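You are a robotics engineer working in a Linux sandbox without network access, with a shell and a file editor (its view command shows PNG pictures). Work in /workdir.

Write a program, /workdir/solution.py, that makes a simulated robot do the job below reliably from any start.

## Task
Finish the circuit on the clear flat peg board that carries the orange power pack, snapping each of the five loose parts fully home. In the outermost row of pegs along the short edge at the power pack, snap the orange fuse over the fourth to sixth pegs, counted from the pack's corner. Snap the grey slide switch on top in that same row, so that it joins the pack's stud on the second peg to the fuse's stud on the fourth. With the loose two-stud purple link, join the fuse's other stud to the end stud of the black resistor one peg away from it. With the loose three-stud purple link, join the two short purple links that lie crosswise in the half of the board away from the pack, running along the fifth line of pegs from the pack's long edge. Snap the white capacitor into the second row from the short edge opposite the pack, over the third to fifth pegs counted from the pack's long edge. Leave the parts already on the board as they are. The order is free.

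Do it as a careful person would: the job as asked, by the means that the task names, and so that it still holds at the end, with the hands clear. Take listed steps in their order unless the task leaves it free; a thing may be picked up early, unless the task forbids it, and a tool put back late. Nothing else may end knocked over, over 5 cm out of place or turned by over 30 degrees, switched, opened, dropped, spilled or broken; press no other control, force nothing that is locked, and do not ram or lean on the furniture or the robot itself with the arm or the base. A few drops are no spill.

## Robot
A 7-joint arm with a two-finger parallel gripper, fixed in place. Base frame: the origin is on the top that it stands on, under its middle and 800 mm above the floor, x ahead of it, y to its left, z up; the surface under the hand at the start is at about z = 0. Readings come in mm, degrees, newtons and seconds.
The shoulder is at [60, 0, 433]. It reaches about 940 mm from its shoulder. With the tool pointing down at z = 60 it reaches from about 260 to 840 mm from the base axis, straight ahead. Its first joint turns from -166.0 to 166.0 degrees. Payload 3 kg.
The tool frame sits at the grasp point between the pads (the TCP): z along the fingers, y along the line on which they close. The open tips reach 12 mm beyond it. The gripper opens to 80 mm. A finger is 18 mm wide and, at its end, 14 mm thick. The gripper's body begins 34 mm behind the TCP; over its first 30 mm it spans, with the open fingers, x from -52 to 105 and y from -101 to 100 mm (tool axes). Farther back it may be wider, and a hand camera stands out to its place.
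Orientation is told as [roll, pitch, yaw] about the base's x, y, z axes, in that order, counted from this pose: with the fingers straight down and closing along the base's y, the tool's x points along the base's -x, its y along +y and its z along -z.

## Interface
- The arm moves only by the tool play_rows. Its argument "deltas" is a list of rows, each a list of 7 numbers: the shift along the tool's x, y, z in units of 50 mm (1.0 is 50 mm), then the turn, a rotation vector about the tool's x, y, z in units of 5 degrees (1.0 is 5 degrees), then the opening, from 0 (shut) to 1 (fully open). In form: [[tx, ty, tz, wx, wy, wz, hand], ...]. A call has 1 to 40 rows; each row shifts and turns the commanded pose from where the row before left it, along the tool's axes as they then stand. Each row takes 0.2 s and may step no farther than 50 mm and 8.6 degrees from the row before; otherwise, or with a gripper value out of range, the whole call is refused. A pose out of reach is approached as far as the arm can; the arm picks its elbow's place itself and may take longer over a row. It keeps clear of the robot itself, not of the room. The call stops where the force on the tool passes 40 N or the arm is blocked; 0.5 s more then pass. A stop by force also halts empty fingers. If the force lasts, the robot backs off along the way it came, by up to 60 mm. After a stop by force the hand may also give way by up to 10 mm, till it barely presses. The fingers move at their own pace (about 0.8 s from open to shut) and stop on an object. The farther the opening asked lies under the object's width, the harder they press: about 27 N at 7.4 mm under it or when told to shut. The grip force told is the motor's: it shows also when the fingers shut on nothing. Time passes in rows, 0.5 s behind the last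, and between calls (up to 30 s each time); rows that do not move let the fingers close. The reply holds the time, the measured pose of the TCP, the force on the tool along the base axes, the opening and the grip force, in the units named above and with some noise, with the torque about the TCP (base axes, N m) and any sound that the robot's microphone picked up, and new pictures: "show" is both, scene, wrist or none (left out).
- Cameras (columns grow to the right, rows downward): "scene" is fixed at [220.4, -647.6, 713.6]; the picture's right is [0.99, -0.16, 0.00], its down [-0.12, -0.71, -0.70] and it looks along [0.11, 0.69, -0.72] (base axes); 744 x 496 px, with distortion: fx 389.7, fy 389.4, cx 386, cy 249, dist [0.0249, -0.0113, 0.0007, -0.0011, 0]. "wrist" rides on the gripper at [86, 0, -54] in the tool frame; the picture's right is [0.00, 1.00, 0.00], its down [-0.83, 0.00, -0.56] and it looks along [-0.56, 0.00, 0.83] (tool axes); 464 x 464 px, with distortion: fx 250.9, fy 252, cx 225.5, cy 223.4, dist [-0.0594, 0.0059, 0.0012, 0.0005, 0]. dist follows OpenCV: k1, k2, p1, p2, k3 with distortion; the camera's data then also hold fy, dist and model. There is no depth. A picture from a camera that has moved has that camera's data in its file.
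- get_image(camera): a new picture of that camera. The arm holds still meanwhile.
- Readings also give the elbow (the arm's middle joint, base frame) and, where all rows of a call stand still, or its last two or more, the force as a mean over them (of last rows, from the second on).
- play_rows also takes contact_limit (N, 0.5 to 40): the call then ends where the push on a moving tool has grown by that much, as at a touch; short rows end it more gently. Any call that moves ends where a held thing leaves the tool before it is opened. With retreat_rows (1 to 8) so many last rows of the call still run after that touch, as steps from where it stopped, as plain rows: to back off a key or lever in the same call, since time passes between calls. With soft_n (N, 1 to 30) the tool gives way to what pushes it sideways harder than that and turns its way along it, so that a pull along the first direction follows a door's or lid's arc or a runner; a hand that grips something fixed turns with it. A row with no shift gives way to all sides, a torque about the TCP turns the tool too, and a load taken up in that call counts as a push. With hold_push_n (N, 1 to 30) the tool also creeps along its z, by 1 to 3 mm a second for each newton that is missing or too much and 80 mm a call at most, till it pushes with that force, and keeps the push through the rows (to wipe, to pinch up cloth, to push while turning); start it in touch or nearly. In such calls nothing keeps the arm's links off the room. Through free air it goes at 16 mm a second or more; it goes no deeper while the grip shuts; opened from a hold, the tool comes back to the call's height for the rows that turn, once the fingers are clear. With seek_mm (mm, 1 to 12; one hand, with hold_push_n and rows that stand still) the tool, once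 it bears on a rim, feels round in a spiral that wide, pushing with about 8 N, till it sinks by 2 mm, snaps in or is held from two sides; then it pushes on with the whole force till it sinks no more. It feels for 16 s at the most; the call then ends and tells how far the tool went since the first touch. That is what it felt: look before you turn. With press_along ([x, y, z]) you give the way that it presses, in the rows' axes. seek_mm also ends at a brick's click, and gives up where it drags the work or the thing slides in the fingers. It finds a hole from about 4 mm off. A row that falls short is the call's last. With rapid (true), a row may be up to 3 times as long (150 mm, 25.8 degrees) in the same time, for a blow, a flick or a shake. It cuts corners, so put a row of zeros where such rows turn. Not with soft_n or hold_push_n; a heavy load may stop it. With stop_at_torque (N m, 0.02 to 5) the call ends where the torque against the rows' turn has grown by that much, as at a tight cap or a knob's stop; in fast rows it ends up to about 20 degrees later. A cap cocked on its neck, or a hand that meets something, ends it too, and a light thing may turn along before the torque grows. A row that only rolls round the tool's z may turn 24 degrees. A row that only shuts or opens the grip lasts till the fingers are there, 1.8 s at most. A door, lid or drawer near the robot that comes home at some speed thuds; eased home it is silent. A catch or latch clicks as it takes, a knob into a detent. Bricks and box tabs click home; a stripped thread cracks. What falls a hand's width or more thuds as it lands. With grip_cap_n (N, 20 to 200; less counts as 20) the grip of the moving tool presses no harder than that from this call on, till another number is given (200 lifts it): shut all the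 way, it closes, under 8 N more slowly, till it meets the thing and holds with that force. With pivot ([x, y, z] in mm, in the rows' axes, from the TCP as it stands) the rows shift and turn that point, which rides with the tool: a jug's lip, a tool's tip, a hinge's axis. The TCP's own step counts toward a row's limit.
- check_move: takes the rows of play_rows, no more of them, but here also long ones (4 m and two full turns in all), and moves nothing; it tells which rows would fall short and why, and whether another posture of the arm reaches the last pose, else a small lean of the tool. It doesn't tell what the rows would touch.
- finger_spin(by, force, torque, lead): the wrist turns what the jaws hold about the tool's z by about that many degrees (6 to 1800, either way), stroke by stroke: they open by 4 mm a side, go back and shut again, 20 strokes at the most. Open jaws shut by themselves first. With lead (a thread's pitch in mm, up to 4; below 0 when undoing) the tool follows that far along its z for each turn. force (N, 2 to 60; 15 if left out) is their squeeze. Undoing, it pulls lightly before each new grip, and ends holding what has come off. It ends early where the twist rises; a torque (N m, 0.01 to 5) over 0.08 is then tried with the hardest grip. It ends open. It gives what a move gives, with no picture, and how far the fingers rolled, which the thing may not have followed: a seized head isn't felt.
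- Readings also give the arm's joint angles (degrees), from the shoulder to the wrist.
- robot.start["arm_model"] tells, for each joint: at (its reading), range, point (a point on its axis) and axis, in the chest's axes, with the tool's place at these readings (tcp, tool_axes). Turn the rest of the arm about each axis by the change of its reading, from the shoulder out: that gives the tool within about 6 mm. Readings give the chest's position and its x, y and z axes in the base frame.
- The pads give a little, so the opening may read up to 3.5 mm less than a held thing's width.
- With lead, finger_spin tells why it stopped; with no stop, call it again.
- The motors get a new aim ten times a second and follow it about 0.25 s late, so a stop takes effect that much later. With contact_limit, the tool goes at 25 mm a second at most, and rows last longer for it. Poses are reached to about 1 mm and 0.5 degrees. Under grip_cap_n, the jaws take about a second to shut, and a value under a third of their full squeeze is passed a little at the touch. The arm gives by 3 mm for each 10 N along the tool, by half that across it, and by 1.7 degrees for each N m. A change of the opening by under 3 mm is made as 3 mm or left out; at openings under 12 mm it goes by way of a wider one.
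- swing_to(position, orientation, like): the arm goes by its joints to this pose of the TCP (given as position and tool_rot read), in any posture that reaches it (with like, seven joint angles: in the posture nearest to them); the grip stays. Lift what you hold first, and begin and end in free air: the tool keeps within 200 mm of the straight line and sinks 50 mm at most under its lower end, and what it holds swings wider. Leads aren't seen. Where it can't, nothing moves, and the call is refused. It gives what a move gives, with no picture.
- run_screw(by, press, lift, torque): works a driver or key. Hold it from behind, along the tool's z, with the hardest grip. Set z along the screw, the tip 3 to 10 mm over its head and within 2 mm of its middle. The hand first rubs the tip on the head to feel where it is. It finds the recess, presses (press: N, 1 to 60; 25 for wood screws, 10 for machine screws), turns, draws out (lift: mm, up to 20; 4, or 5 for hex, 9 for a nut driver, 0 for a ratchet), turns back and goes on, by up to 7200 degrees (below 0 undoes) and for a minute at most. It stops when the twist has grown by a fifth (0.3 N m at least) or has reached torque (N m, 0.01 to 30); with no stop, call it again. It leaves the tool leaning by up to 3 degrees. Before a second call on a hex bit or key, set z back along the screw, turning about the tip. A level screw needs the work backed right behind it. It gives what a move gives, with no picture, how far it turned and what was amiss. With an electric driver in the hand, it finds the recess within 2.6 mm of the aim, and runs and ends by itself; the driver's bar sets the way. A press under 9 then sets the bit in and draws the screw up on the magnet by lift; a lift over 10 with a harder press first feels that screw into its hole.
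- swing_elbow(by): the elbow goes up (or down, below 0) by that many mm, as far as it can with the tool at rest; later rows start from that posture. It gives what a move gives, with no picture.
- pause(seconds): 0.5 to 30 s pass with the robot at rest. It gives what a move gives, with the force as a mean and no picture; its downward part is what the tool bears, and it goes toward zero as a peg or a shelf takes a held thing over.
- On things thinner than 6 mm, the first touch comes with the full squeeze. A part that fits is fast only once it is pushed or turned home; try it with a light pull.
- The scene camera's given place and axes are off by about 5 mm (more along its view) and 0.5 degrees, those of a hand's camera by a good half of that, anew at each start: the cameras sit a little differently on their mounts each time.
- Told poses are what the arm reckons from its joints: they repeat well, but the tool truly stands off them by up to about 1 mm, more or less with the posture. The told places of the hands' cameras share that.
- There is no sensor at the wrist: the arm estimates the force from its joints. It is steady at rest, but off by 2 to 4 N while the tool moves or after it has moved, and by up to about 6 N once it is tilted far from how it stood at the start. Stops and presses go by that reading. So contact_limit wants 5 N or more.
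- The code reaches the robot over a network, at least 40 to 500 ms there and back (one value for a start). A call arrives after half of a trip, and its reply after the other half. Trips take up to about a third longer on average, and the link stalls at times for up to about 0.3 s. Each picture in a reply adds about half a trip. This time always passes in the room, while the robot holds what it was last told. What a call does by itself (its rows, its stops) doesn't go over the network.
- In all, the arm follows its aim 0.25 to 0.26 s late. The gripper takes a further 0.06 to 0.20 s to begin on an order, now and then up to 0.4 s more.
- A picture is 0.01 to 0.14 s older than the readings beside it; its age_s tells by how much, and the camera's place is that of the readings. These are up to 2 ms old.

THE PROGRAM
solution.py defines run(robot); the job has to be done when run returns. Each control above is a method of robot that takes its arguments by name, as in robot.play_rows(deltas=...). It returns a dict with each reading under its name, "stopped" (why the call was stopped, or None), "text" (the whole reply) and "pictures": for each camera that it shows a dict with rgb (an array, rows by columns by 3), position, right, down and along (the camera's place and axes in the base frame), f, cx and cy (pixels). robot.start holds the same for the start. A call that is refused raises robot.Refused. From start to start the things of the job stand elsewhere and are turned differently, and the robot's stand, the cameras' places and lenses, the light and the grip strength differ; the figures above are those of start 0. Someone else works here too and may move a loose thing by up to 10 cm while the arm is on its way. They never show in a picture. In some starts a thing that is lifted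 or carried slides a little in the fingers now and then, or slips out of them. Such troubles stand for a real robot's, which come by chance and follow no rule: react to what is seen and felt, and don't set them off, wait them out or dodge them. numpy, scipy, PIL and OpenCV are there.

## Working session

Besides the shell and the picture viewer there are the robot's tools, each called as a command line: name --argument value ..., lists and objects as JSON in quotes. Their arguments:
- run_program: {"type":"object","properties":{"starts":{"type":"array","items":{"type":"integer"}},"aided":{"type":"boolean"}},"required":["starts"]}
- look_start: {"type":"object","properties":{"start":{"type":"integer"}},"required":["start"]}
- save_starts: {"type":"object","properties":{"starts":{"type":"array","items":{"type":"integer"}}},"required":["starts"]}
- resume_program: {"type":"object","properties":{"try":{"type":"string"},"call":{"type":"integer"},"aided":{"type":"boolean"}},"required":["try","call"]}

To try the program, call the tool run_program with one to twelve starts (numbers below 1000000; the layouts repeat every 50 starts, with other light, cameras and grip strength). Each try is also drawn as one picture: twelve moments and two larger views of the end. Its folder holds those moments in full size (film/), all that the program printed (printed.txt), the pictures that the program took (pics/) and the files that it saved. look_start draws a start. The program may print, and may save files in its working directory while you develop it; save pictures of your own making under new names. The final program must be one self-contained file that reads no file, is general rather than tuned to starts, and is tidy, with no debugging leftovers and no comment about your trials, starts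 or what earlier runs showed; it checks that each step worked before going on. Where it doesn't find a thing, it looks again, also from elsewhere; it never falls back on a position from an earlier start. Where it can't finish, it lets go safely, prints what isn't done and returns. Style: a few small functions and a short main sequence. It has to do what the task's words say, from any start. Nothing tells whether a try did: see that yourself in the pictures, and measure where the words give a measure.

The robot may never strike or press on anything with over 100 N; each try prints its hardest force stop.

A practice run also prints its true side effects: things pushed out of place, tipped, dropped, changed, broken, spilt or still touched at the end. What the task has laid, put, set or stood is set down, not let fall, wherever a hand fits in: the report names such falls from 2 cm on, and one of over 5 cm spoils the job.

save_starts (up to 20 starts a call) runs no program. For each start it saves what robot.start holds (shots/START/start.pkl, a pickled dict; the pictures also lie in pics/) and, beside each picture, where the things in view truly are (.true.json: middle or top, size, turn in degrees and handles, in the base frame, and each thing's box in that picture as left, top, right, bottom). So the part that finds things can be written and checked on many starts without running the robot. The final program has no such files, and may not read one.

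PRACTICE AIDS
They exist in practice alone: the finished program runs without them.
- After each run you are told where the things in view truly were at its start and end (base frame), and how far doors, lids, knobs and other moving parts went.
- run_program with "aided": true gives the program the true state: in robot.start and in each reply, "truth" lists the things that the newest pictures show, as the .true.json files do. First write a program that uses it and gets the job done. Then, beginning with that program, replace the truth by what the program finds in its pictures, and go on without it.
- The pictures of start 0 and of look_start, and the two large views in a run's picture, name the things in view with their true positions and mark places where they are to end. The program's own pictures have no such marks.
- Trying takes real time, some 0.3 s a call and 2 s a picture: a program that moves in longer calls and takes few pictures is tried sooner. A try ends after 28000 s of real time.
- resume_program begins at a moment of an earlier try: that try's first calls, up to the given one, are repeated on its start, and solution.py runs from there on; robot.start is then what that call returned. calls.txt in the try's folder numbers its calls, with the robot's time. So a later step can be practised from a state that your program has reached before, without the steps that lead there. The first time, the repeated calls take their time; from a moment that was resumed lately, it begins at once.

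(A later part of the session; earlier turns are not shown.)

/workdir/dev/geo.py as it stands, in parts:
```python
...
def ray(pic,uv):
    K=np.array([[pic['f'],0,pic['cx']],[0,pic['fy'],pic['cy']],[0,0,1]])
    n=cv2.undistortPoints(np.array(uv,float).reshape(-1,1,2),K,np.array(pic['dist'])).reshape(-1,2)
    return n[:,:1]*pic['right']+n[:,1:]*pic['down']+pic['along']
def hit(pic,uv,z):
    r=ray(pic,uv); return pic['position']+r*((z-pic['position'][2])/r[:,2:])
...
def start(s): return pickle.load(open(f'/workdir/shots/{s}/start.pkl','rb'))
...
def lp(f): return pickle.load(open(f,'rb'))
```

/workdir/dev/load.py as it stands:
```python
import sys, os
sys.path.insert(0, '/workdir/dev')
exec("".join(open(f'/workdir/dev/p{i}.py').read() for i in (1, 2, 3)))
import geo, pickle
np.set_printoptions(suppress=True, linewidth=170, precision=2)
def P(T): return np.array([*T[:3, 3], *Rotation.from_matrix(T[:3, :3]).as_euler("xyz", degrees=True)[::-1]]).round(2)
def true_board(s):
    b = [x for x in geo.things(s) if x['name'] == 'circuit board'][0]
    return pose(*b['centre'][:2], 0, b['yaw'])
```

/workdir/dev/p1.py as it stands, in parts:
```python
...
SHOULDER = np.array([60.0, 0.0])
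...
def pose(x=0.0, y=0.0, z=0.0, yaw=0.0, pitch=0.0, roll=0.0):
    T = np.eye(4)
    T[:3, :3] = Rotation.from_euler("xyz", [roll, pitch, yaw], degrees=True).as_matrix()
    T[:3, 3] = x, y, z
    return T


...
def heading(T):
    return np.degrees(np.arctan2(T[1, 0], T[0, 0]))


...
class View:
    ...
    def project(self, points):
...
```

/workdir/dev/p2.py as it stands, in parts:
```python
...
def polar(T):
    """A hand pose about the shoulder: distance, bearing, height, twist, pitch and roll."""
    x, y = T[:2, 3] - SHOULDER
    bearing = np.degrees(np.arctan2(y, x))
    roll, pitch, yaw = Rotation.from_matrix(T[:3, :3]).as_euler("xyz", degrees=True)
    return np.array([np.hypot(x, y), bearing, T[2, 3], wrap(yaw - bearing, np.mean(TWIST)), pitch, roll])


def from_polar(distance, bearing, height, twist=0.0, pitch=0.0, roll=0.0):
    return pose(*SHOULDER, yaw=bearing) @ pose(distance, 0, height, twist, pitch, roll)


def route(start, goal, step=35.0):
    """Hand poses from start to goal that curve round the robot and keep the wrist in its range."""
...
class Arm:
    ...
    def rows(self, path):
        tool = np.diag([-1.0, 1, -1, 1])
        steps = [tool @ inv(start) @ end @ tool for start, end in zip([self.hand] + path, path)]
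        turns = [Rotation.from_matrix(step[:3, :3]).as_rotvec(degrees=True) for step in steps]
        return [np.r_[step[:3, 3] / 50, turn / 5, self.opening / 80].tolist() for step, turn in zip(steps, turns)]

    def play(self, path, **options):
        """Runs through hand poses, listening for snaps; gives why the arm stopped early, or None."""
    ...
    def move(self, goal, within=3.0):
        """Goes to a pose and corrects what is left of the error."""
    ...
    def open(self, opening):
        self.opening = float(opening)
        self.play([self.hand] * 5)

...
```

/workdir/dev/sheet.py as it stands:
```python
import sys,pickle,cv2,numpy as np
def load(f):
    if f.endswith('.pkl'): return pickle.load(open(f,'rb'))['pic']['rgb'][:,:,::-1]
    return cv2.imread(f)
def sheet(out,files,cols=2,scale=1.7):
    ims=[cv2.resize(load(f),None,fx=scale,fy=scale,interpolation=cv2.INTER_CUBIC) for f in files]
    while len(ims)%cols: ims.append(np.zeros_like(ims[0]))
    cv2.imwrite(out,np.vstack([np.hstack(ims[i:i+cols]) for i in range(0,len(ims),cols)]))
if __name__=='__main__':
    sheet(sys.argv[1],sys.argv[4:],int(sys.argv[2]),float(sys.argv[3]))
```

View /workdir/start0/pics/000_scene.png

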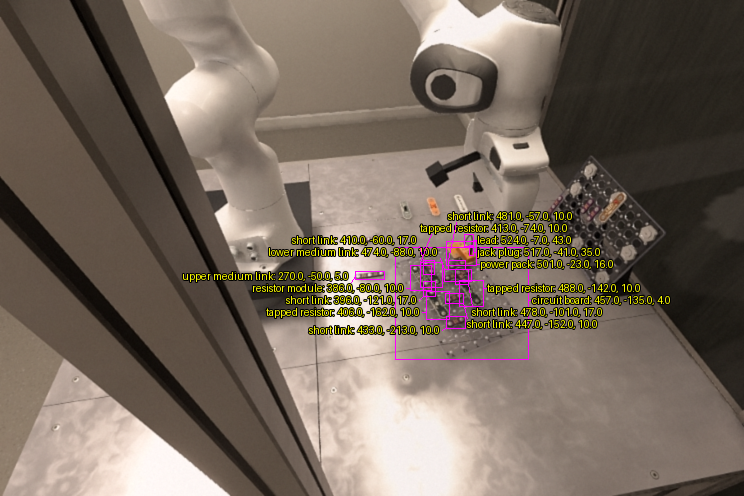

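```bash
cd /workdir; cat tmp/t4.py; cat dev/geo.py; cat dev/x1.py; ls shots | tr '\n' ' '; ls runs/017_start7 | head -20
```

```text
exec(open('/workdir/dev/load.py').read())
import time
REF={'three-stud link':(270,-50,0),'two-stud link':(270,70,0),'switch':(400,170,90),'fuse':(480,170,90),'capacitor':(560,170,90)}
g=np.mgrid[-300:1100:10,-700:500:10].reshape(2,-1).T.astype(float)
class Fake(Bench):
    def __init__(s, W, board):   # W: table frame in base frame
        s.board=board; s.slid=np.zeros(2); s.fitted=list(FITTED); s.tries=Counter(); s.notes=[]
        s.loose={n:W@pose(x,y,0,a) for n,(x,y,a) in REF.items()}
        x,y=g.T; m=((x>=770)&(y>-210)&(y<150))|(x>870)|(y<-555)
        D=apply(W,np.c_[g[m],0*x[m]])[:,:2]
        ped=np.mgrid[-150:135:10,-130:131:10].reshape(2,-1).T
        s.dark=cKDTree(np.vstack([D,ped]))
    def locate(s,n): return s.loose[n]
    def slide_board(s,shift):
        h=s.handle(shift); assert h is not None, 'no handle'
        s.notes.append(f'B{int(norm(shift))}/l{polar(h)[4]:.0f}/o{norm(h[:2,3]-s.board[:2,3]):.0f}'); s.board=pose(*shift)@s.board; s.slid=s.slid+shift
    def slide_part(s,n,T,boards=()):
        sh=s.clear_shift(n,T,boards); s.loose[n]=pose(*sh)@T; s.notes.append(f'{"push" if len(boards) else "drag"}-{n[:3]}{int(norm(sh))}')
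    def pick(s,n,T,grip): pass
    def place(s,seat): pass
    def snap(s,seat,side):
        s.fitted.append(seat); del s.loose[seat.name]
        if side==0: s.notes.append(seat.name[:3]+'@0')
def sim(W,B):
    f=Fake(W,B); t=time.time()
    try:
        while f.open_seats(): f.fit_next()
        f.return_board()
    except (Setback,AssertionError) as e: f.notes.append('FAIL '+str(e))
    return ' '.join(f.notes)+f' ({time.time()-t:.0f}s)'
stands=[]
for s in range(20):
    R,t=geo.tframe(s); W=pose(*t,0,np.degrees(np.arctan2(R[1,0],R[0,0]))); stands.append(W)
if len(sys.argv)<2:
    for s in range(20): print(s,sim(stands[s],true_board(s)),flush=True)
else:
    rng=np.random.default_rng(int(sys.argv[1])); n=0
    while n<int(sys.argv[2]):
        k=rng.integers(20); W=stands[k]; b=(rng.uniform(340,630),rng.uniform(-295,0),0,rng.uniform(-180,180)); B=W@pose(*b)
        f=Fake(W,B)
        if polar(B)[0]>830 or polar(B)[0]<280 or min(off_board(B,spine(a,T)).min() for a,T in f.loose.items())<20 or f.dark.query(apply(B,grid(*BOARD,.08).reshape(-1,3))[:,:2])[0].min()<10: continue
        n+=1; r=sim(W,B)
        if 'FAIL' in r or 'push' in r or r.count('B')>2: print(k,np.round(b),r,flush=True)
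import numpy as np,cv2,pickle,json
def project(pic,P):
    P=np.asarray(P,float); d=P-pic['position']
    z=d@pic['along']; zz=np.where(z>1,z,np.nan)
    x=d@pic['right']/zz; y=d@pic['down']/zz
    k1,k2,p1,p2,k3=pic['dist']; r2=x*x+y*y
    g=1+k1*r2+k2*r2**2+k3*r2**3
    u=x*g+2*p1*x*y+p2*(r2+2*x*x); v=y*g+p1*(r2+2*y*y)+2*p2*x*y
    out=np.stack([u*pic['f']+pic['cx'],v*pic['fy']+pic['cy']],-1)
    out[~(r2<3)]=-1e4
    return out
def ray(pic,uv):
    K=np.array([[pic['f'],0,pic['cx']],[0,pic['fy'],pic['cy']],[0,0,1]])
    n=cv2.undistortPoints(np.array(uv,float).reshape(-1,1,2),K,np.array(pic['dist'])).reshape(-1,2)
    return n[:,:1]*pic['right']+n[:,1:]*pic['down']+pic['along']
def hit(pic,uv,z):
    r=ray(pic,uv); return pic['position']+r*((z-pic['position'][2])/r[:,2:])
def things(s):
    seen={}
    for c in ['scene','wrist']:
        for x in json.load(open(f'/workdir/shots/{s}/pics/000_{c}.true.json'))['things']:
            if 'centre' in x: seen[(x['name'],tuple(x['centre']))]=x
    return list(seen.values())
def start(s): return pickle.load(open(f'/workdir/shots/{s}/start.pkl','rb'))
def tframe(s):
    ref={'slide switch module':(400,170),'fuse module':(480,170),'upper medium link':(270,-50),'capacitor module':(560,170),'red led module':(815,-68)}
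    for x in things(s):
        if x['name'] in ref and (x['name']!='red led module' or x['centre'][2]==150):
            a=np.radians(x['yaw']+90); R=np.array([[np.cos(a),-np.sin(a)],[np.sin(a),np.cos(a)]])
            return R,np.array(x['centre'][:2])-R@np.array(ref[x['name']])
def rect(pic,c,yaw,z,w,h,ppm,interp=cv2.INTER_CUBIC):
    xs,ys=np.meshgrid((np.arange(int(w*ppm))+.5)/ppm-w/2,h/2-(np.arange(int(h*ppm))+.5)/ppm)
    a=np.radians(yaw); W=np.dstack([c[0]+xs*np.cos(a)-ys*np.sin(a),c[1]+xs*np.sin(a)+ys*np.cos(a),0*xs+z])
    uv=project(pic,W).astype(np.float32)
    return cv2.remap(pic['rgb'][:,:,::-1],uv[...,0],uv[...,1],interp)
def lp(f): return pickle.load(open(f,'rb'))

def run(robot):
    arm = Arm(robot)
    def show(tag):
        r = arm.reply; b = np.radians(polar(arm.hand)[1]); e = np.array(r["elbow"][:2]) - SHOULDER
        print(tag, round(r["t"]), polar(arm.hand)[:4].round(), r["joint angles"], "off", round(e @ [-np.sin(b), np.cos(b)]), r["elbow"][2], (r["stopped"] or "")[:60], "SHORT" * ("out of reach" in r["text"]))
    def swing(T):
        d, b, z, tw, _, _ = polar(T)
        try: arm.reply = robot.swing_to(position=T[:3, 3].tolist(), orientation=[0, 0, float(heading(T))], like=[b, 20, 0, 130, 0, 30, -tw])
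        except robot.Refused as e: print("refused", str(e)[:200])
    show("start")
    b0 = 50 if robot.start["position"][0] < 100 else 10
    swing(from_polar(500, b0, 270, -90)); show("swing")
    for tw in (0, 90, 180):
        arm.move(from_polar(360, b0, 270, tw)); show("rows")
        try: arm.reply = robot.swing_elbow(by=100); show("  elbow")
        except robot.Refused as e: print("refused", str(e)[:200])
    for tw in (-90, 180):
        swing(from_polar(360, b0, 140, tw)); show("swing")
    arm.move(from_polar(700, b0, 95, -90)); show("rows")
    try: arm.reply = robot.swing_elbow(by=100); show("  elbow")
    except robot.Refused as e: print("refused", str(e)[:200])
    print(arm.reply["text"][-300:])
0 1 10 11 12 13 14 15 16 17 18 19 2 3 4 5 50 51 52 53 54 55 56 57 58 59 6 60 61 62 63 64 65 66 67 68 69 7 8 9 calls.txt
film
film.png
log.txt
pics
printed.txt
solution.py
v001.pkl
v003.pkl
v005.pkl
v007.pkl
v009.pkl
v011.pkl
v013.pkl
v015.pkl
v017.pkl
v019.pkl
v021.pkl
v023.pkl
v025.pkl
```

```bash
cd /workdir; cat > tmp/t6.py <<'E'
exec(open('/workdir/dev/load.py').read())
for s in list(range(20))+list(range(50,70)):
    r=geo.start(s); h=pose(*r['position'],*r['tool_rot'][::-1]); p=polar(h); b=np.radians(p[1]); e=np.array(r['elbow'][:2])-SHOULDER
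    B=true_board(s)
    print(s,p.round().astype(int),np.round(r['joint angles']).astype(int),'off',round(e@[-np.sin(b),np.cos(b)]),'board',polar(B)[:2].round())
print(geo.start(5)['arm_model'])
E
python3 tmp/t6.py; grep -v PIC runs/017_start5/log.txt | head -8 | cut -c1-330; cat runs/019_start5/printed.txt | cut -c1-300
```

```text
0 [438 -23 296  23   0   0] [-20  -6  -2 148   0  38 -22] off -1 board [419. -19.]
1 [471  30 288 -30   0   0] [ 29   0   1 142   0  38  30] off 0 board [652.  52.]
2 [515  61 200 -61   0   0] [ 59  18   1 134  -1  28  61] off -2 board [548.  -2.]
3 [445  51 291 -51   0   0] [ 47  -4   4 147   0  37  50] off 1 board [750.  21.]
4 [ 383  102  266 -102    0    0] [ 54 -16  52 158  22  34  86] off 70 board [815.  54.]
5 [ 357  115  289 -115    0    0] [ 50 -49  72 158  58  58  74] off 235 board [767.  52.]
6 [494  30 198 -30   0   0] [ 30  16   0 138   0  26  30] off 1 board [773.  47.]
7 [468  68 270 -68   0   0] [ 68   2   1 143   0  35  68] off -1 board [302. -15.]
8 [ 355  113  276 -113    0    0] [ 46 -50  76 158  61  58  71] off 242 board [770.  46.]
9 [450   6 227  -6   0   0] [  5   6   0 147   0  27   6] off 0 board [504. -35.]
10 [383 -26 277  26   0   0] [-27 -12   0 159   0  34 -26] off 1 board [557. -72.]
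11 [463  45 222 -45   0   0] [ 45   8   0 145   0  27  45] off 0 board [781.  50.]
12 [449  -5 230   4   0   0] [ -3   5  -1 147   0  27  -5] off 1 board [525.   4.]
13 [476  25 209 -25   0   0] [ 24  12   1 142   0  26  25] off -1 board [699.  53.]
14 [451  37 224 -37   0   0] [ 36   6   2 147   0  26  38] off -2 board [792.   6.]
15 [426 -10 269  10   0   0] [ 41  -6 -53 151  -9  33  -4] off -30 board [530. -71.]
16 [462  14 254 -14   0   0] [ 14   3   0 145   0  32  14] off 0 board [595.  20.]
17 [503 -19 243  19   0   0] [-24  10   5 137  -2  33 -18] off -5 board [445.  -7.]
18 [502 -18 198  18   0   0] [-17  17  -1 137   0  26 -18] off 1 board [752.  11.]
19 [439  42 277 -42   0   0] [ 40  -3   2 148   0  35  42] off 0 board [470. -11.]
50 [507 -30 241  30   0   0] [-36  11   6 136  -2  33 -28] off -7 board [419. -19.]
51 [ 433  102  270 -102    0    0] [ 67  -4  36 150   4  33  99] off 12 board [652.  52.]
52 [479 -17 250  17   0   0] [-54   8  36 142  -9  32 -10] off -27 board [548.  -2.]
53 [378  71 286 -71   0   0] [ 70 -14   1 159   1  35  70] off 1 board [750.  21.]
54 [ 534  114  216 -114    0    0] [132  19 -18 131  11  32 106] off 32 board [815.  54.]
55 [506  27 238 -27   0   0] [ 27  12   0 136   0  32  27] off 0 board [767.  52.]
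56 [404  79 279 -79   0   0] [ 76  -9   3 155   1  34  79] off 2 board [773.  47.]
57 [499   7 203  -7   0   0] [  7  16   0 138   0  27   7] off 0 board [302. -15.]
58 [556  94 290 -94   0   0] [114  13 -21 125   7  43  89] off 24 board [770.  46.]
59 [429  20 262 -20   0   0] [ 19  -2   2 151   0  32  20] off 0 board [504. -35.]
60 [507 -67 273  67   0   0] [-65   7  -2 136   0  37 -67] off 1 board [557. -72.]
61 [475  98 205 -98   0   0] [121  14 -22 142  12  26  89] off 31 board [781.  50.]
62 [424  22 276 -22   0   0] [ 19  -5   3 151   1  34  22] off 2 board [525.   4.]
63 [491  99 235 -99   0   0] [127  11 -27 139  10  31  92] off 30 board [699.  53.]
64 [437  55 238 -55   0   0] [ 55   2   0 150   0  28  55] off 0 board [792.   6.]
65 [414 -41 281  41   0   0] [-40  -8  -1 153   0  35 -40] off -1 board [530. -71.]
66 [505  27 281 -27   0   0] [ 27   6   0 136   0  38  27] off 1 board [595.  20.]
67 [502 -17 197  17   0   0] [-16  17  -1 137   0  26 -17] off 1 board [445.  -7.]
68 [439  10 274 -10   0   0] [  9  -3   1 148   0  34  10] off 0 board [751.  11.]
69 [500  -7 195   7   0   0] [ -6  17  -1 137   1  26  -7] off 2 board [470. -11.]
{'at': [49.56, -48.88, 72.33, 158.11, 57.63, 58.34, 74.15], 'range': [[-164.0, 164.0], [-99.0, 99.0], [-164.0, 164.0], [6.0, 174.0], [-164.0, 164.0], [-33.0, 179.0], [-209.0, 119.0]], 'point': [[60.0, 0.0, 0.0], [60.0, 0.0, 0.0], [-94.4, -181.2, 207.9], [-143.5, -117.7, 226.7], [-115.4, 238.2, 62.9], [-115.4, 238.2, 62.9], [-91.6, 322.9, -44.1]], 'axis': [[0.0, 0.0, 1.0], [-0.7611, 0.6486, 0.0], [-0.4886, -0.5734, 0.6577], [-0.6375, -0.2801, -0.7178], [0.2312, 0.8191, -0.525], [-0.962, 0.2729, 0.0021], [-0.002, 0.0005, -1.0]], 'slides': [False, False, False, False, False, False, False], 'tcp': [-91.8, 322.9, -144.1], 'tool_axes':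 [[-1.0, -0.0002, 0.002], [-0.0001, 1.0, 0.0005], [-0.002, 0.0005, -1.0]]}
#2 find_board/look_from/travel/move t13.6 [-55.9, 389.9, 286.2] [0.0, 0.4, -5.3] F [0.1, 0.9, -1.5] w 80.0 0.1  out of reach, approached as far as the arm can: row 4 (row 4: the arm would meet the robot's body; short by 11.0 mm and 1.0 degrees)
#3 find_board/look_from/travel/move t14.7 [-55.5, 390.0, 286.2] [0.1, 0.4, -5.2] F [0.7, 0.7, -1.9] w 80.0 0.1  out of reach, approached as far as the arm can: row 1 (row 1: the arm would meet the robot's body; short by 22.0 mm and 1.0 degrees)
#4 find_board/look_from/travel/move t15.9 [-55.5, 390.0, 286.2] [0.1, 0.4, -5.2] F [0.7, 0.7, -1.9] w 80.0 0.1  out of reach, approached as far as the arm can: row 1 (row 1: the arm would meet the robot's body; short by 22.0 mm and 1.0 degrees)
#5 find_board/look_from/travel/move t17.1 [-55.5, 390.0, 286.2] [0.1, 0.4, -5.2] F [0.8, 0.7, -1.8] w 80.0 0.0  out of reach, approached as far as the arm can: row 1 (row 1: the arm would meet the robot's body; short by 22.0 mm and 1.0 degrees)
!! SETBACK a pose is out of reach
#7 find_board/look_from/travel/move t21.5 [-55.5, 390.0, 286.2] [0.1, 0.4, -5.2] F [0.7, 0.6, -1.8] w 80.0 0.1  out of reach, approached as far as the arm can: row 1 (row 1: the arm would meet the robot's body; short by 22.0 mm and 1.0 degrees)
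#8 find_board/look_from/travel/move t22.7 [-55.5, 390.0, 286.2] [0.1, 0.4, -5.2] F [0.7, 0.6, -1.8] w 80.0 0.0  out of reach, approached as far as the arm can: row 1 (row 1: the arm would meet the robot's body; short by 22.0 mm and 1.0 degrees)
#9 find_board/look_from/travel/move t23.9 [-55.5, 390.0, 286.2] [0.1, 0.4, -5.2] F [0.7, 0.6, -1.8] w 80.0 0.1  out of reach, approached as far as the arm can: row 1 (row 1: the arm would meet the robot's body; short by 22.0 mm and 1.0 degrees)
start 0 [ 357.  115.  289. -115.] [49.6, -48.9, 72.3, 158.1, 57.6, 58.3, 74.2] off 235 660.0  
refused it found no way there; nothing moved
swing 0 [ 357.  115.  289. -115.] [49.6, -48.9, 72.3, 158.1, 57.6, 58.3, 74.2] off 235 660.0  
# 5 Traceback (most recent call last):
  File "solution.py", line 582, in run
    try: _run(_spy)
         ~~~~^^^^^^
  File "solution.py", line 521, in run
    arm.move(from_polar(360, b0, 270, tw)); show("rows")
    ~~~~~~~~^^^^^^^^^^^^^^^^^^^^^^^^^^^^^^
  File "solution.py", line 462, in move
    raise Setback("a pose is out of reach")
<run_path>.Setback: a pose is out of reach
```

```bash
cd /workdir; python3 dev/sheet.py tmp/a.png 2 1 shots/5/pics/000_scene.png shots/8/pics/000_scene.png shots/4/pics/000_scene.png shots/54/pics/000_scene.png
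```

```text
(no output)
```

View /workdir/tmp/a.png

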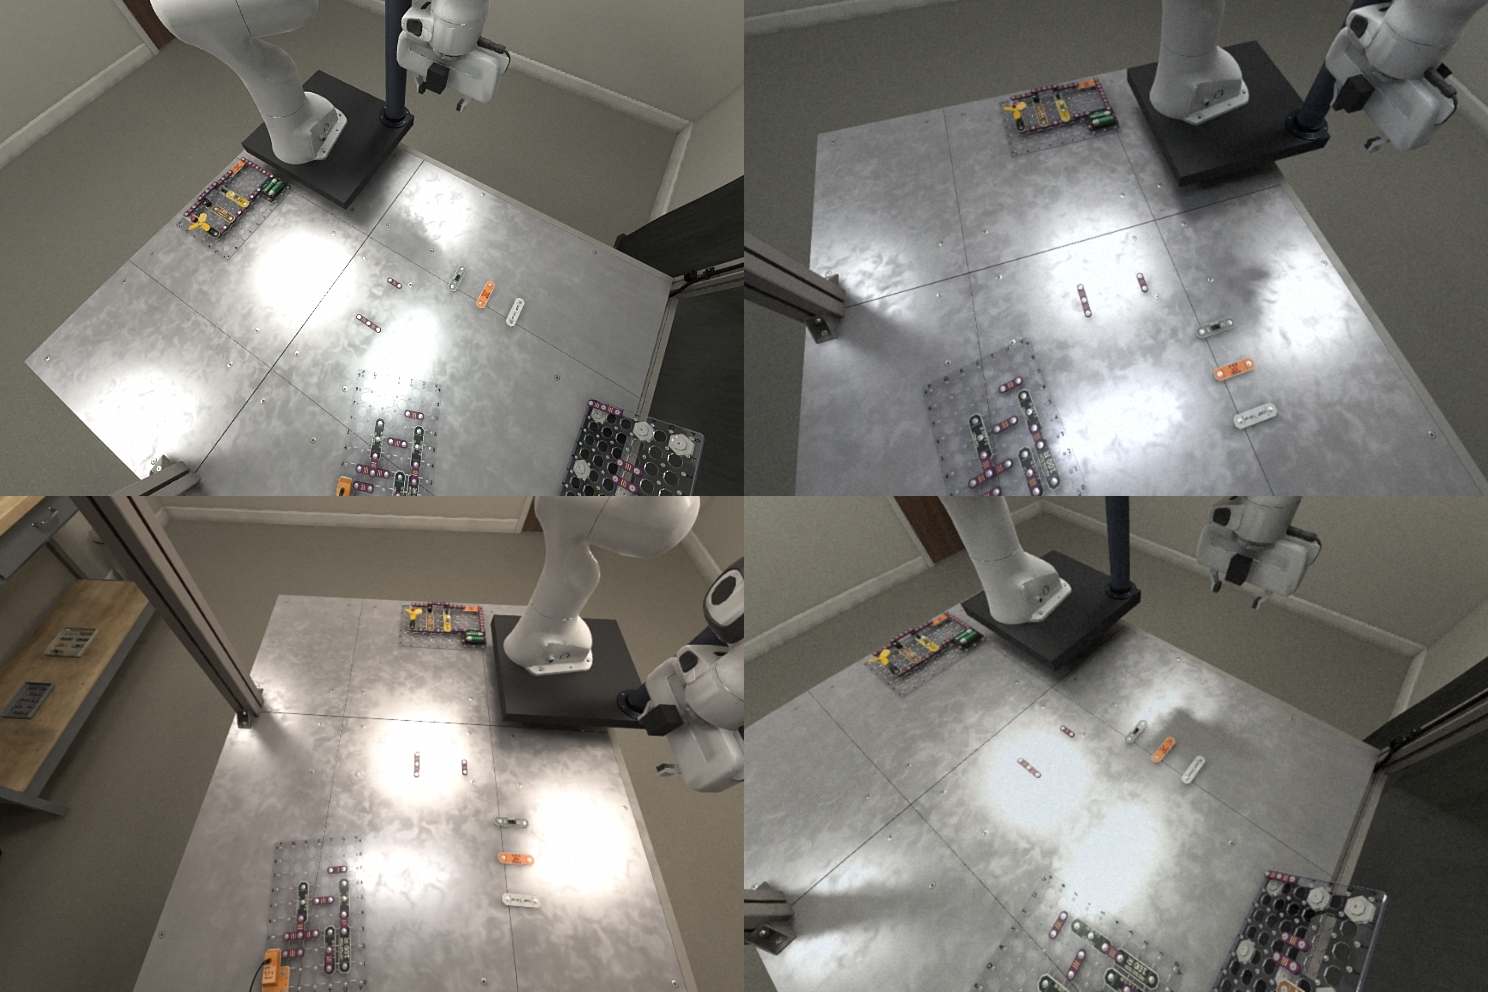

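```bash
cd /workdir; cat > tmp/t7.py <<'E'
exec(open('/workdir/dev/load.py').read())
for s,uv in ((5,(397,120)),(8,(1306-744,126)),(54,(1122-744,590-496))):
    pic=geo.start(s)['pictures']['scene']; print(s,pic['position'],geo.hit(pic,[uv],100))
E
python3 tmp/t7.py
cat > dev/x1.py <<'E'

def run(robot):
    arm = Arm(robot)
    def show(tag):
        r = arm.reply; b = np.radians(polar(arm.hand)[1]); e = np.array(r["elbow"][:2]) - SHOULDER
        print(tag, round(r["t"]), polar(arm.hand)[:4].round(), np.round(r["joint angles"]), "off", round(e @ [-np.sin(b), np.cos(b)]), r["elbow"][2], (r["stopped"] or "")[:60], "SHORT" * ("out of reach" in r["text"]))
    def swing(T):
        d, b, z, tw, _, _ = polar(T)
        try: arm.reply = robot.swing_to(position=T[:3, 3].tolist(), orientation=[0, 0, float(heading(T))], like=[b, 20, 0, 130, 0, 30, -tw]); return True
        except robot.Refused as e: print("refused", str(e)[:60])
    def check(tag, *goals):
        path = []
        for g in goals: path += route(path[-1] if path else arm.hand, g, 45)
        t = robot.check_move(deltas=arm.rows(path[:40]))["text"]
        print("check", tag, len(path), t[:170].replace("\n", " "))
    show("start")
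    d, b, z, tw, _, _ = polar(arm.hand)
    check("out", from_polar(560, b, z, tw))
    check("out+round", from_polar(560, b, z, tw), from_polar(560, 50, z, -50))
    check("up", from_polar(d, b, 550, tw))
    check("up+round", from_polar(450, b, 550, tw), from_polar(450, 50, 550, -50))
    check("outup+round", from_polar(560, b, 450, tw), from_polar(560, 50, 450, -50))
    try: arm.reply = robot.swing_elbow(by=200); show("  elbow"); print(arm.reply["text"][-200:])
    except robot.Refused as e: print("refused", str(e)[:200])
    arm.play(route(arm.hand, from_polar(560, b, 330, tw))); show("out")
    try: arm.reply = robot.swing_elbow(by=200); show("  elbow")
    except robot.Refused as e: print("refused", str(e)[:200])
    swing(from_polar(500, 50, 270, -90)); show("swing")
    arm.play(route(arm.hand, from_polar(500, 50, 270, -90))); show("rows")
E
cat dev/p1.py dev/p2.py dev/x1.py dev/dbg.py > solution.py
```

```text
5 [398.9 499.3 712.8] [[-158.82  183.89  100.  ]]
8 [399.5 648.4 713. ] [[-157.23  169.75  100.  ]]
54 [398.7 649.  553. ] [[-171.32  177.89  100.  ]]
```

run_program --starts '[5]' --aided true

```text
start 5: the program ran to its end; ended at 11 s after 10 calls; force stops 0; side effects: none; picture: runs/020_start5/film.png
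truly, at the start (base frame, mm): circuit board middle [537.0, 601.0, 4.0], turned 113.0 degrees; slide switch module middle [130.0, 550.0, 5.0], turned 0.0 degrees; short link middle [230.0, 420.0, 5.0], turned 0.0 degrees
truly, at the end (base frame, mm): circuit board middle [537.0, 601.0, 4.0], turned 113.0 degrees; slide switch module middle [130.0, 550.0, 5.0], turned 0.0 degrees; fuse module middle [130.0, 630.0, 5.0], turned 0.0 degrees; capacitor module middle [130.0, 710.0, 6.0], turned 0.0 degrees; short link middle [230.0, 420.0, 5.0], turned 0.0 degrees
start 0 [ 357.  115.  289. -115.] [ 50. -49.  72. 158.  58.  58.  74.] off 235 660.0  
check out 5 every row is in reach
check out+round 20 would fall short: row 9, 10, 11, 12, 13, 14, 15, 16, 17, 18, 19, 20 (row 9: the arm would meet the robot's body; short by 29.0 mm and 0.0 degrees; another posture of the 
check up 6 every row is in reach
check up+round 19 would fall short: row 8, 11, 12, 13, 14, 15, 16, 17, 18, 19 (row 8: the arm would meet the robot's body; short by 21.0 mm and 0.0 degrees; another posture of the arm reac
check outup+round 21 would fall short: row 9, 10, 11, 12, 13, 14, 15, 16, 17, 19, 21 (row 9: the arm would meet the robot's body; short by 29.0 mm and 0.0 degrees; another posture of the arm 
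  elbow 4 [ 357.  115.  289. -115.] [ 50. -49.  72. 158.  58.  58.  74.] off 235 660.0  SHORT
.6, 58.3, 74.2]
elbow: [-144.0, -117.9, 660.0]
out of reach, approached as far as the arm can: row 1
chest position: [-0.3, -0.0, 433.1]
chest axes: [[1.0, 0.0, 0.0], [0.0, 1.0, 0.0], [0.0, 0.0, 1.0]]
out 6 [ 560.  115.  330. -115.] [ 10. -60.  90. 118.  63.  77.  76.] off 243 590.0  
  elbow 8 [ 560.  115.  330. -115.] [ 10. -58.  91. 118.  61.  75.  76.] off 237 599.9  SHORT
refused it found no way there; nothing moved
swing 8 [ 560.  115.  330. -115.] [ 10. -58.  91. 118.  61.  75.  76.] off 237 599.9  SHORT
rows 11 [ 545.   99.  316. -109.] [ -6. -86.  80. 120.  82.  96.  63.] off 281 468.1  SHORT
```

```bash
cd /workdir; cat > dev/x1.py <<'E'

def run(robot):
    arm = Arm(robot)
    def show(tag):
        r = arm.reply; b = np.radians(polar(arm.hand)[1]); e = np.array(r["elbow"][:2]) - SHOULDER
        print(tag, round(r["t"]), polar(arm.hand)[:4].round(), np.round(r["joint angles"]), "off", round(e @ [-np.sin(b), np.cos(b)]), r["elbow"][2], (r["stopped"] or "")[:60], "SHORT" * ("out of reach" in r["text"]))
    def swing(T, like=True):
        d, b, z, tw, _, _ = polar(T)
        try: arm.reply = robot.swing_to(position=T[:3, 3].tolist(), orientation=[0, 0, float(heading(T))], **({"like": [b, 20, 0, 130, 0, 30, -tw]} if like else {})); return True
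        except robot.Refused as e: print("refused", polar(T)[:4].round(), like, str(e)[:60])
    def check(tag, *goals):
        path = []
        for g in goals: path += route(path[-1] if path else arm.hand, g, 45)
        t = robot.check_move(deltas=arm.rows(path[:40]))["text"]
        print(tag, len(path), re.sub(r"(, \d+){2,}", "..", t)[:32].replace("\n", " ").replace("would fall short: ", ""), end=" | ")
    show("start")
    d, b, z, tw, _, _ = polar(arm.hand)
    for h in (140, 200):
        for r in (340, 420, 520, 620):
            check((r, h), from_polar(r, b, h, tw), from_polar(r, 50, h, -50))
        print()
    for g, like in (((500, 50, 270, -50), False), ((450, 80, 160, -80), True), ((550, 115, 160, -105), True), ((450, 50, 160, -50), False)):
        if swing(from_polar(*g), like): show("swing")
E
cat dev/p1.py dev/p2.py dev/x1.py dev/dbg.py > solution.py
```

```text
(no output)
```

run_program --starts '[5,8]' --aided true

```text
start 5: the program ran to its end; ended at 6 s after 12 calls; force stops 0; side effects: none; picture: runs/021_start5/film.png
truly, at the start (base frame, mm): circuit board middle [537.0, 601.0, 4.0], turned 113.0 degrees; slide switch module middle [130.0, 550.0, 5.0], turned 0.0 degrees; short link middle [230.0, 420.0, 5.0], turned 0.0 degrees
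truly, at the end (base frame, mm): circuit board middle [537.0, 601.0, 4.0], turned 113.0 degrees; slide switch module middle [130.0, 550.0, 5.0], turned 0.0 degrees; short link middle [230.0, 420.0, 5.0], turned 0.0 degrees
start 0 [ 357.  115.  289. -115.] [ 50. -49.  72. 158.  58.  58.  74.] off 235 660.0  
(340, 140) 13 row 2.. (row 2 | (420, 140) 15 row 6.. (row 6 | (520, 140) 19 row 10.. (row  | (620, 140) 23 row 9.. (row 9 | 
(340, 200) 12 row 2.. (row 2 | (420, 200) 14 row 5.. (row 5 | (520, 200) 19 row 10.. (row  | (620, 200) 23 row 9.. (row 9 | 
refused [500.  50. 270. -50.] False it found no way there; nothing moved
refused [450.  80. 160. -80.] True it found no way there; nothing moved
refused [ 550.  115.  160. -105.] True it found no way there; nothing moved
refused [450.  50. 160. -50.] False it found no way there; nothing moved

start 8: the program ran to its end; ended at 1 s after 12 calls; force stops 0; side effects: none; picture: runs/021_start8/film.png
truly, at the start (base frame, mm): circuit board middle [592.0, 557.0, 4.0], turned -171.0 degrees; slide switch module middle [180.0, 500.0, 5.0], turned 0.0 degrees
truly, at the end (base frame, mm): circuit board middle [592.0, 557.0, 4.0], turned -171.0 degrees; slide switch module middle [180.0, 500.0, 5.0], turned 0.0 degrees
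start 0 [ 355.  113.  276. -113.] [ 46. -50.  76. 158.  61.  58.  71.] off 242 651.8  
(340, 140) 13 row 6.. (row 6 | (420, 140) 15 row 6.. (row 6 | (520, 140) 18 row 9.. (row 9 | (620, 140) 23 row 9.. (row 9 | 
(340, 200) 11 row 4.. (row 4 | (420, 200) 14 row 5.. (row 5 | (520, 200) 18 row 9.. (row 9 | (620, 200) 23 row 9.. (row 9 | 
refused [500.  50. 270. -50.] False it found no way there; nothing moved
refused [450.  80. 160. -80.] True it found no way there; nothing moved
refused [ 550.  115.  160. -105.] True it found no way there; nothing moved
refused [450.  50. 160. -50.] False it found no way there; nothing moved
```

View /workdir/runs/020_start5/film.png

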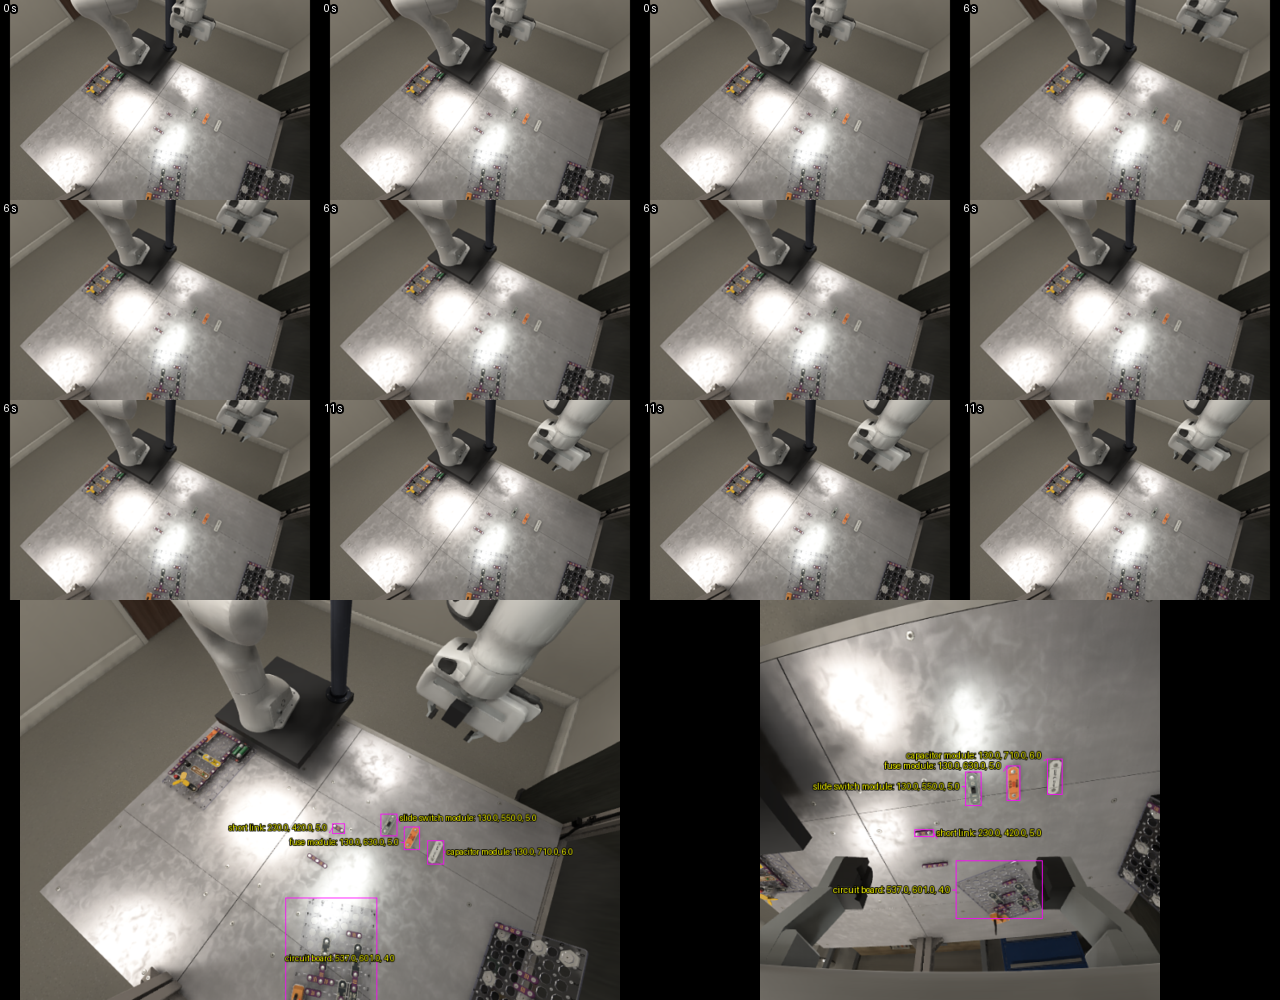

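```bash
cd /workdir; cat > dev/x1.py <<'E'

def run(robot):
    arm = Arm(robot)
    for b, r, z, pitch in ((40, 560, 420, -45), (75, 560, 420, -45)):
        arm.move(from_polar(r, b, z, 175, 0), 8)
        arm.play(route(arm.hand, from_polar(r, b, z, 175, pitch)))
        print(arm.reply["position"], arm.reply["tool_rot"], arm.reply["joint angles"])
        robot.get_image(camera="wrist")
E
cat dev/p1.py dev/p2.py dev/x1.py dev/dbg.py > solution.py; python3 - <<'E'
exec(open('/workdir/dev/load.py').read())
for s in list(range(20))+list(range(50,70)): print(s,np.round(geo.start(s)['pictures']['scene']['position']),end='; ')
pic=geo.start(5)['pictures']['scene']
print(geo.project(pic,[[60,0,100],[60,0,433],[-160,180,300],[-160,180,500],[-115,238,496],[-92,323,289]]))
E
```

```text
0 [ 220. -648.  714.]; 1 [221. 499. 553.]; 2 [ 220. -497.  554.]; 3 [  52. -647.  715.]; 4 [400. 648. 713.]; 5 [399. 499. 713.]; 6 [ 221. -647.  555.]; 7 [400. 648. 553.]; 8 [400. 648. 713.]; 9 [ 50. 647. 554.]; 10 [  51. -499.  713.]; 11 [ 51. 649. 713.]; 12 [222. 648. 554.]; 13 [221. 649. 713.]; 14 [ 222. -498.  554.]; 15 [  52. -650.  713.]; 16 [221. 648. 554.]; 17 [ 222. -499.  713.]; 18 [221. 647. 714.]; 19 [ 52. 499. 553.]; 50 [ 221. -647.  554.]; 51 [220. 650. 713.]; 52 [ 53. 648. 555.]; 53 [ 51. 648. 554.]; 54 [399. 649. 553.]; 55 [ 219. -497.  715.]; 56 [ 399. -497.  714.]; 57 [ 220. -647.  714.]; 58 [ 400. -647.  714.]; 59 [ 52. 648. 555.]; 60 [  52. -500.  553.]; 61 [399. 650. 713.]; 62 [ 220. -497.  715.]; 63 [399. 649. 553.]; 64 [  50. -647.  714.]; 65 [ 220. -648.  553.]; 66 [221. 647. 554.]; 67 [ 221. -498.  553.]; 68 [ 222. -499.  554.]; 69 [ 220. -498.  554.]; [[298.31 143.78]
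 [238.35  -2.66]
 [399.06  46.04]
 [404.47 -89.14]
 [422.68 -62.27]
 [440.89  95.25]]
```

run_program --starts '[55]' --aided true

```text
start 55: the program ran to its end; ended at 15 s after 6 calls; force stops 0; side effects: none; picture: runs/022_start55/film.png
truly, at the start (base frame, mm): circuit board middle [537.0, 601.0, 4.0], turned 113.0 degrees; upper medium link middle [350.0, 420.0, 5.0], turned 0.0 degrees; jack plug middle [639.0, 557.0, 35.0], turned 113.0 degrees; tapped resistor middle [535.0, 570.0, 10.0], turned 113.0 degrees; short link middle [230.0, 420.0, 5.0], turned 0.0 degrees; lead middle [675.0, 556.0, 43.0]; short link middle [574.0, 586.0, 17.0], turned 113.0 degrees; power pack middle [655.0, 576.0, 16.0], turned 113.0 degrees; lower medium link middle [587.0, 592.0, 10.0], turned 113.0 degrees; short link middle [618.0, 590.0, 10.0], turned 113.0 degrees; short link middle [519.0, 608.0, 10.0], turned 113.0 degrees; short link middle [456.0, 612.0, 10.0], turned 113.0 degrees
truly, at the end (base frame, mm): circuit board middle [537.0, 601.0, 4.0], turned 113.0 degrees; slide switch module middle [130.0, 550.0, 5.0], turned 0.0 degrees; fuse module middle [130.0, 630.0, 5.0], turned 0.0 degrees; short link middle [230.0, 420.0, 5.0], turned 0.0 degrees
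truly, parts that move: main switch slides from 0 (shut) to 6 (open) mm: 0 at the start, 0 to 0 on the way, 0 at the end
[489.6, 360.1, 419.7] [0.2, -44.9, -145.2] [26.4, 36.7, 18.4, 68.6, -3.9, 120.7, -169.8]
[205.1, 540.5, 421.0] [0.0, -44.8, -109.9] [52.6, 39.0, 32.0, 68.6, -9.4, 121.3, -165.3]
```

```bash
cd /workdir; ls runs/022_start55/pics; python3 dev/sheet.py tmp/a.png 2 1.3 runs/022_start55/pics/*wrist.png
```

```text
000_scene.json
000_scene.png
000_wrist.json
000_wrist.png
004_wrist.json
004_wrist.png
008_wrist.json
008_wrist.png
```

View /workdir/tmp/a.png

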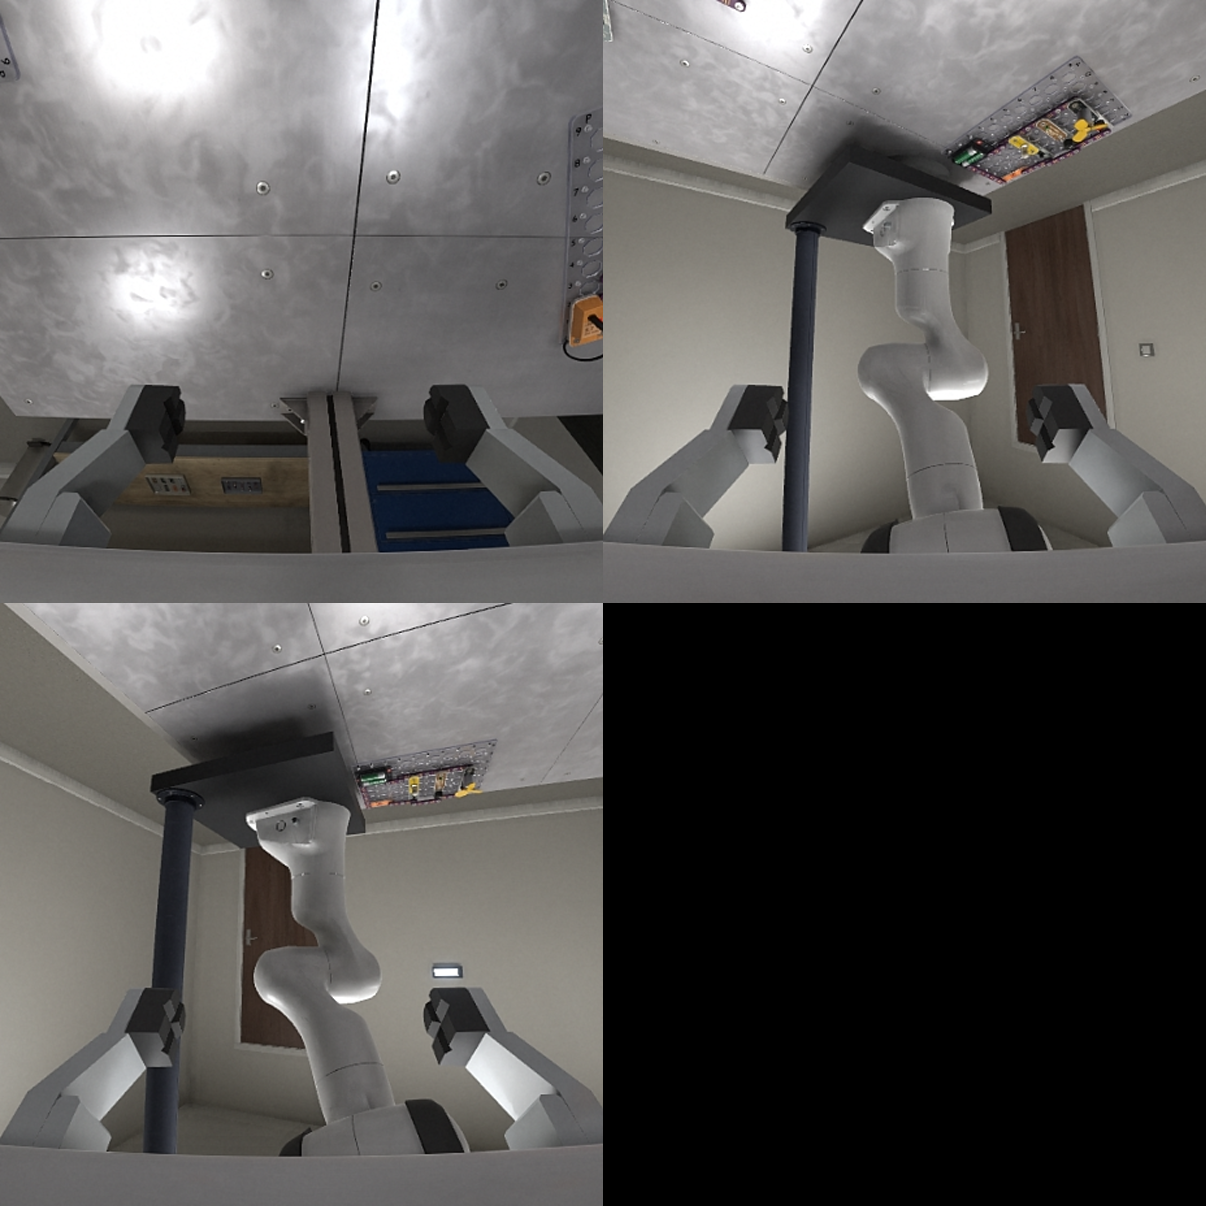

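```bash
cd /workdir; cat > tmp/t7.py <<'E'
exec(open('/workdir/dev/load.py').read())
import glob
f=sorted(glob.glob('runs/022_start55/v*.pkl')); pics=[geo.lp(x)['pic'] for x in f]
def tri(uvs):
    A=np.zeros((3,3)); b=np.zeros(3)
    for pic,uv in zip(pics,uvs):
        r=geo.ray(pic,[uv])[0]; r/=norm(r); M=np.eye(3)-np.outer(r,r); A+=M; b+=M@pic['position']
    return np.linalg.solve(A,b)
print(tri([((805-603)/1.3,228/1.3),(180/1.3,(797-603)/1.3)]))
for z in (100,400,700,900): print(z,[ (geo.project(p,[[-160,180,z],[-60,180,z]])*1.3).round() .tolist() for p in pics])
def fk(model,q):
    pts=np.array(model['point']+[model['tcp']],float); ax=np.array(model['axis'],float)
    for i in range(7):
        R=Rotation.from_rotvec(ax[i]*np.radians(q[i]-model['at'][i])).as_matrix()
        pts[i+1:]=(pts[i+1:]-pts[i])@R.T+pts[i]; ax[i+1:]=ax[i+1:]@R.T
    return pts+[0,0,433],ax
m=geo.start(5)['arm_model']
for q in (m['at'],[10,-60,90,118,63,77,76],[-6,-86,80,120,82,96,63]): 
    p,a=fk(m,q); print(p.round().tolist(), (p[4]-384*a[4]).round())
E
python3 tmp/t7.py
```

```text
[-154.74  176.66  106.27]
100 [[[200.0, 225.0], [216.0, 210.0]], [[177.0, 192.0], [222.0, 182.0]]]
400 [[[192.0, 353.0], [209.0, 353.0]], [[164.0, 354.0], [214.0, 355.0]]]
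700 [[[186.0, 497.0], [203.0, 517.0]], [[154.0, 545.0], [207.0, 560.0]]]
900 [[[183.0, 600.0], [200.0, 633.0]], [[150.0, 682.0], [204.0, 707.0]]]
[[60.0, 0.0, 433.0], [60.0, 0.0, 433.0], [-94.0, -181.0, 641.0], [-144.0, -118.0, 660.0], [-115.0, 238.0, 496.0], [-115.0, 238.0, 496.0], [-92.0, 323.0, 389.0], [-92.0, 323.0, 289.0]] [-204.  -76.  698.]
[[60.0, 0.0, 433.0], [60.0, 0.0, 433.0], [-210.0, -48.0, 591.0], [-224.0, 34.0, 591.0], [-198.0, 422.0, 537.0], [-198.0, 422.0, 537.0], [-176.0, 506.0, 430.0], [-176.0, 505.0, 330.0]] [-293.   61.  628.]
[[60.0, 0.0, 433.0], [60.0, 0.0, 433.0], [-254.0, 33.0, 455.0], [-244.0, 114.0, 469.0], [-82.0, 467.0, 526.0], [-82.0, 467.0, 526.0], [-29.0, 539.0, 420.0], [-29.0, 540.0, 320.0]] [-310.  161.  482.]
```

```bash
cd /workdir; cat > dev/x1.py <<'E'

def run(robot):
    arm = Arm(robot)
    def show(tag):
        r = arm.reply; b = np.radians(polar(arm.hand)[1]); e = np.array(r["elbow"][:2]) - SHOULDER
        print(tag, round(r["t"]), polar(arm.hand)[:4].round(), np.round(r["joint angles"]), "off", round(e @ [-np.sin(b), np.cos(b)]), r["elbow"][2], (r["stopped"] or "")[:60], "SHORT" * ("out of reach" in r["text"]))
    def swing(T, like=True):
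        d, b, z, tw, _, _ = polar(T)
        try: arm.reply = robot.swing_to(position=T[:3, 3].tolist(), orientation=[0, 0, float(heading(T))], **({"like": [b, 20, 0, 130, 0, 30, -tw]} if like else {})); return True
        except robot.Refused as e: print("refused", polar(T)[:4].round(), like, str(e)[:60])
    def check(tag, *goals):
        path = []
        for g in goals: path += route(path[-1] if path else arm.hand, g, 45)
        t = robot.check_move(deltas=arm.rows(path[:40]))["text"]
        print(tag, len(path), re.sub(r"(, \d+){2,}", "..", t)[:32].replace("\n", " ").replace("would fall short: ", ""), end=" | ")
    show("start")
    d, b, z, tw, _, _ = polar(arm.hand)
    check("twist0", from_polar(d, b, z, 0))
    check("rot", from_polar(d, 50, z, tw))
    check("rot-yaw", from_polar(d, 50, z, -50))
    check("rot-tw0", from_polar(d, 50, z, 0))
    check("x", pose(200) @ arm.hand)
    check("in rot", from_polar(330, 50, z, -50))
    check("up rot", from_polar(d, 50, z + 150, -50))
    print()
    arm.play(route(arm.hand, from_polar(d, b, z, 0))); show("twist")
    swing(from_polar(500, 50, 270, -90)); show("swing")
E
cat dev/p1.py dev/p2.py dev/x1.py dev/dbg.py > solution.py
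```

```text
(no output)
```

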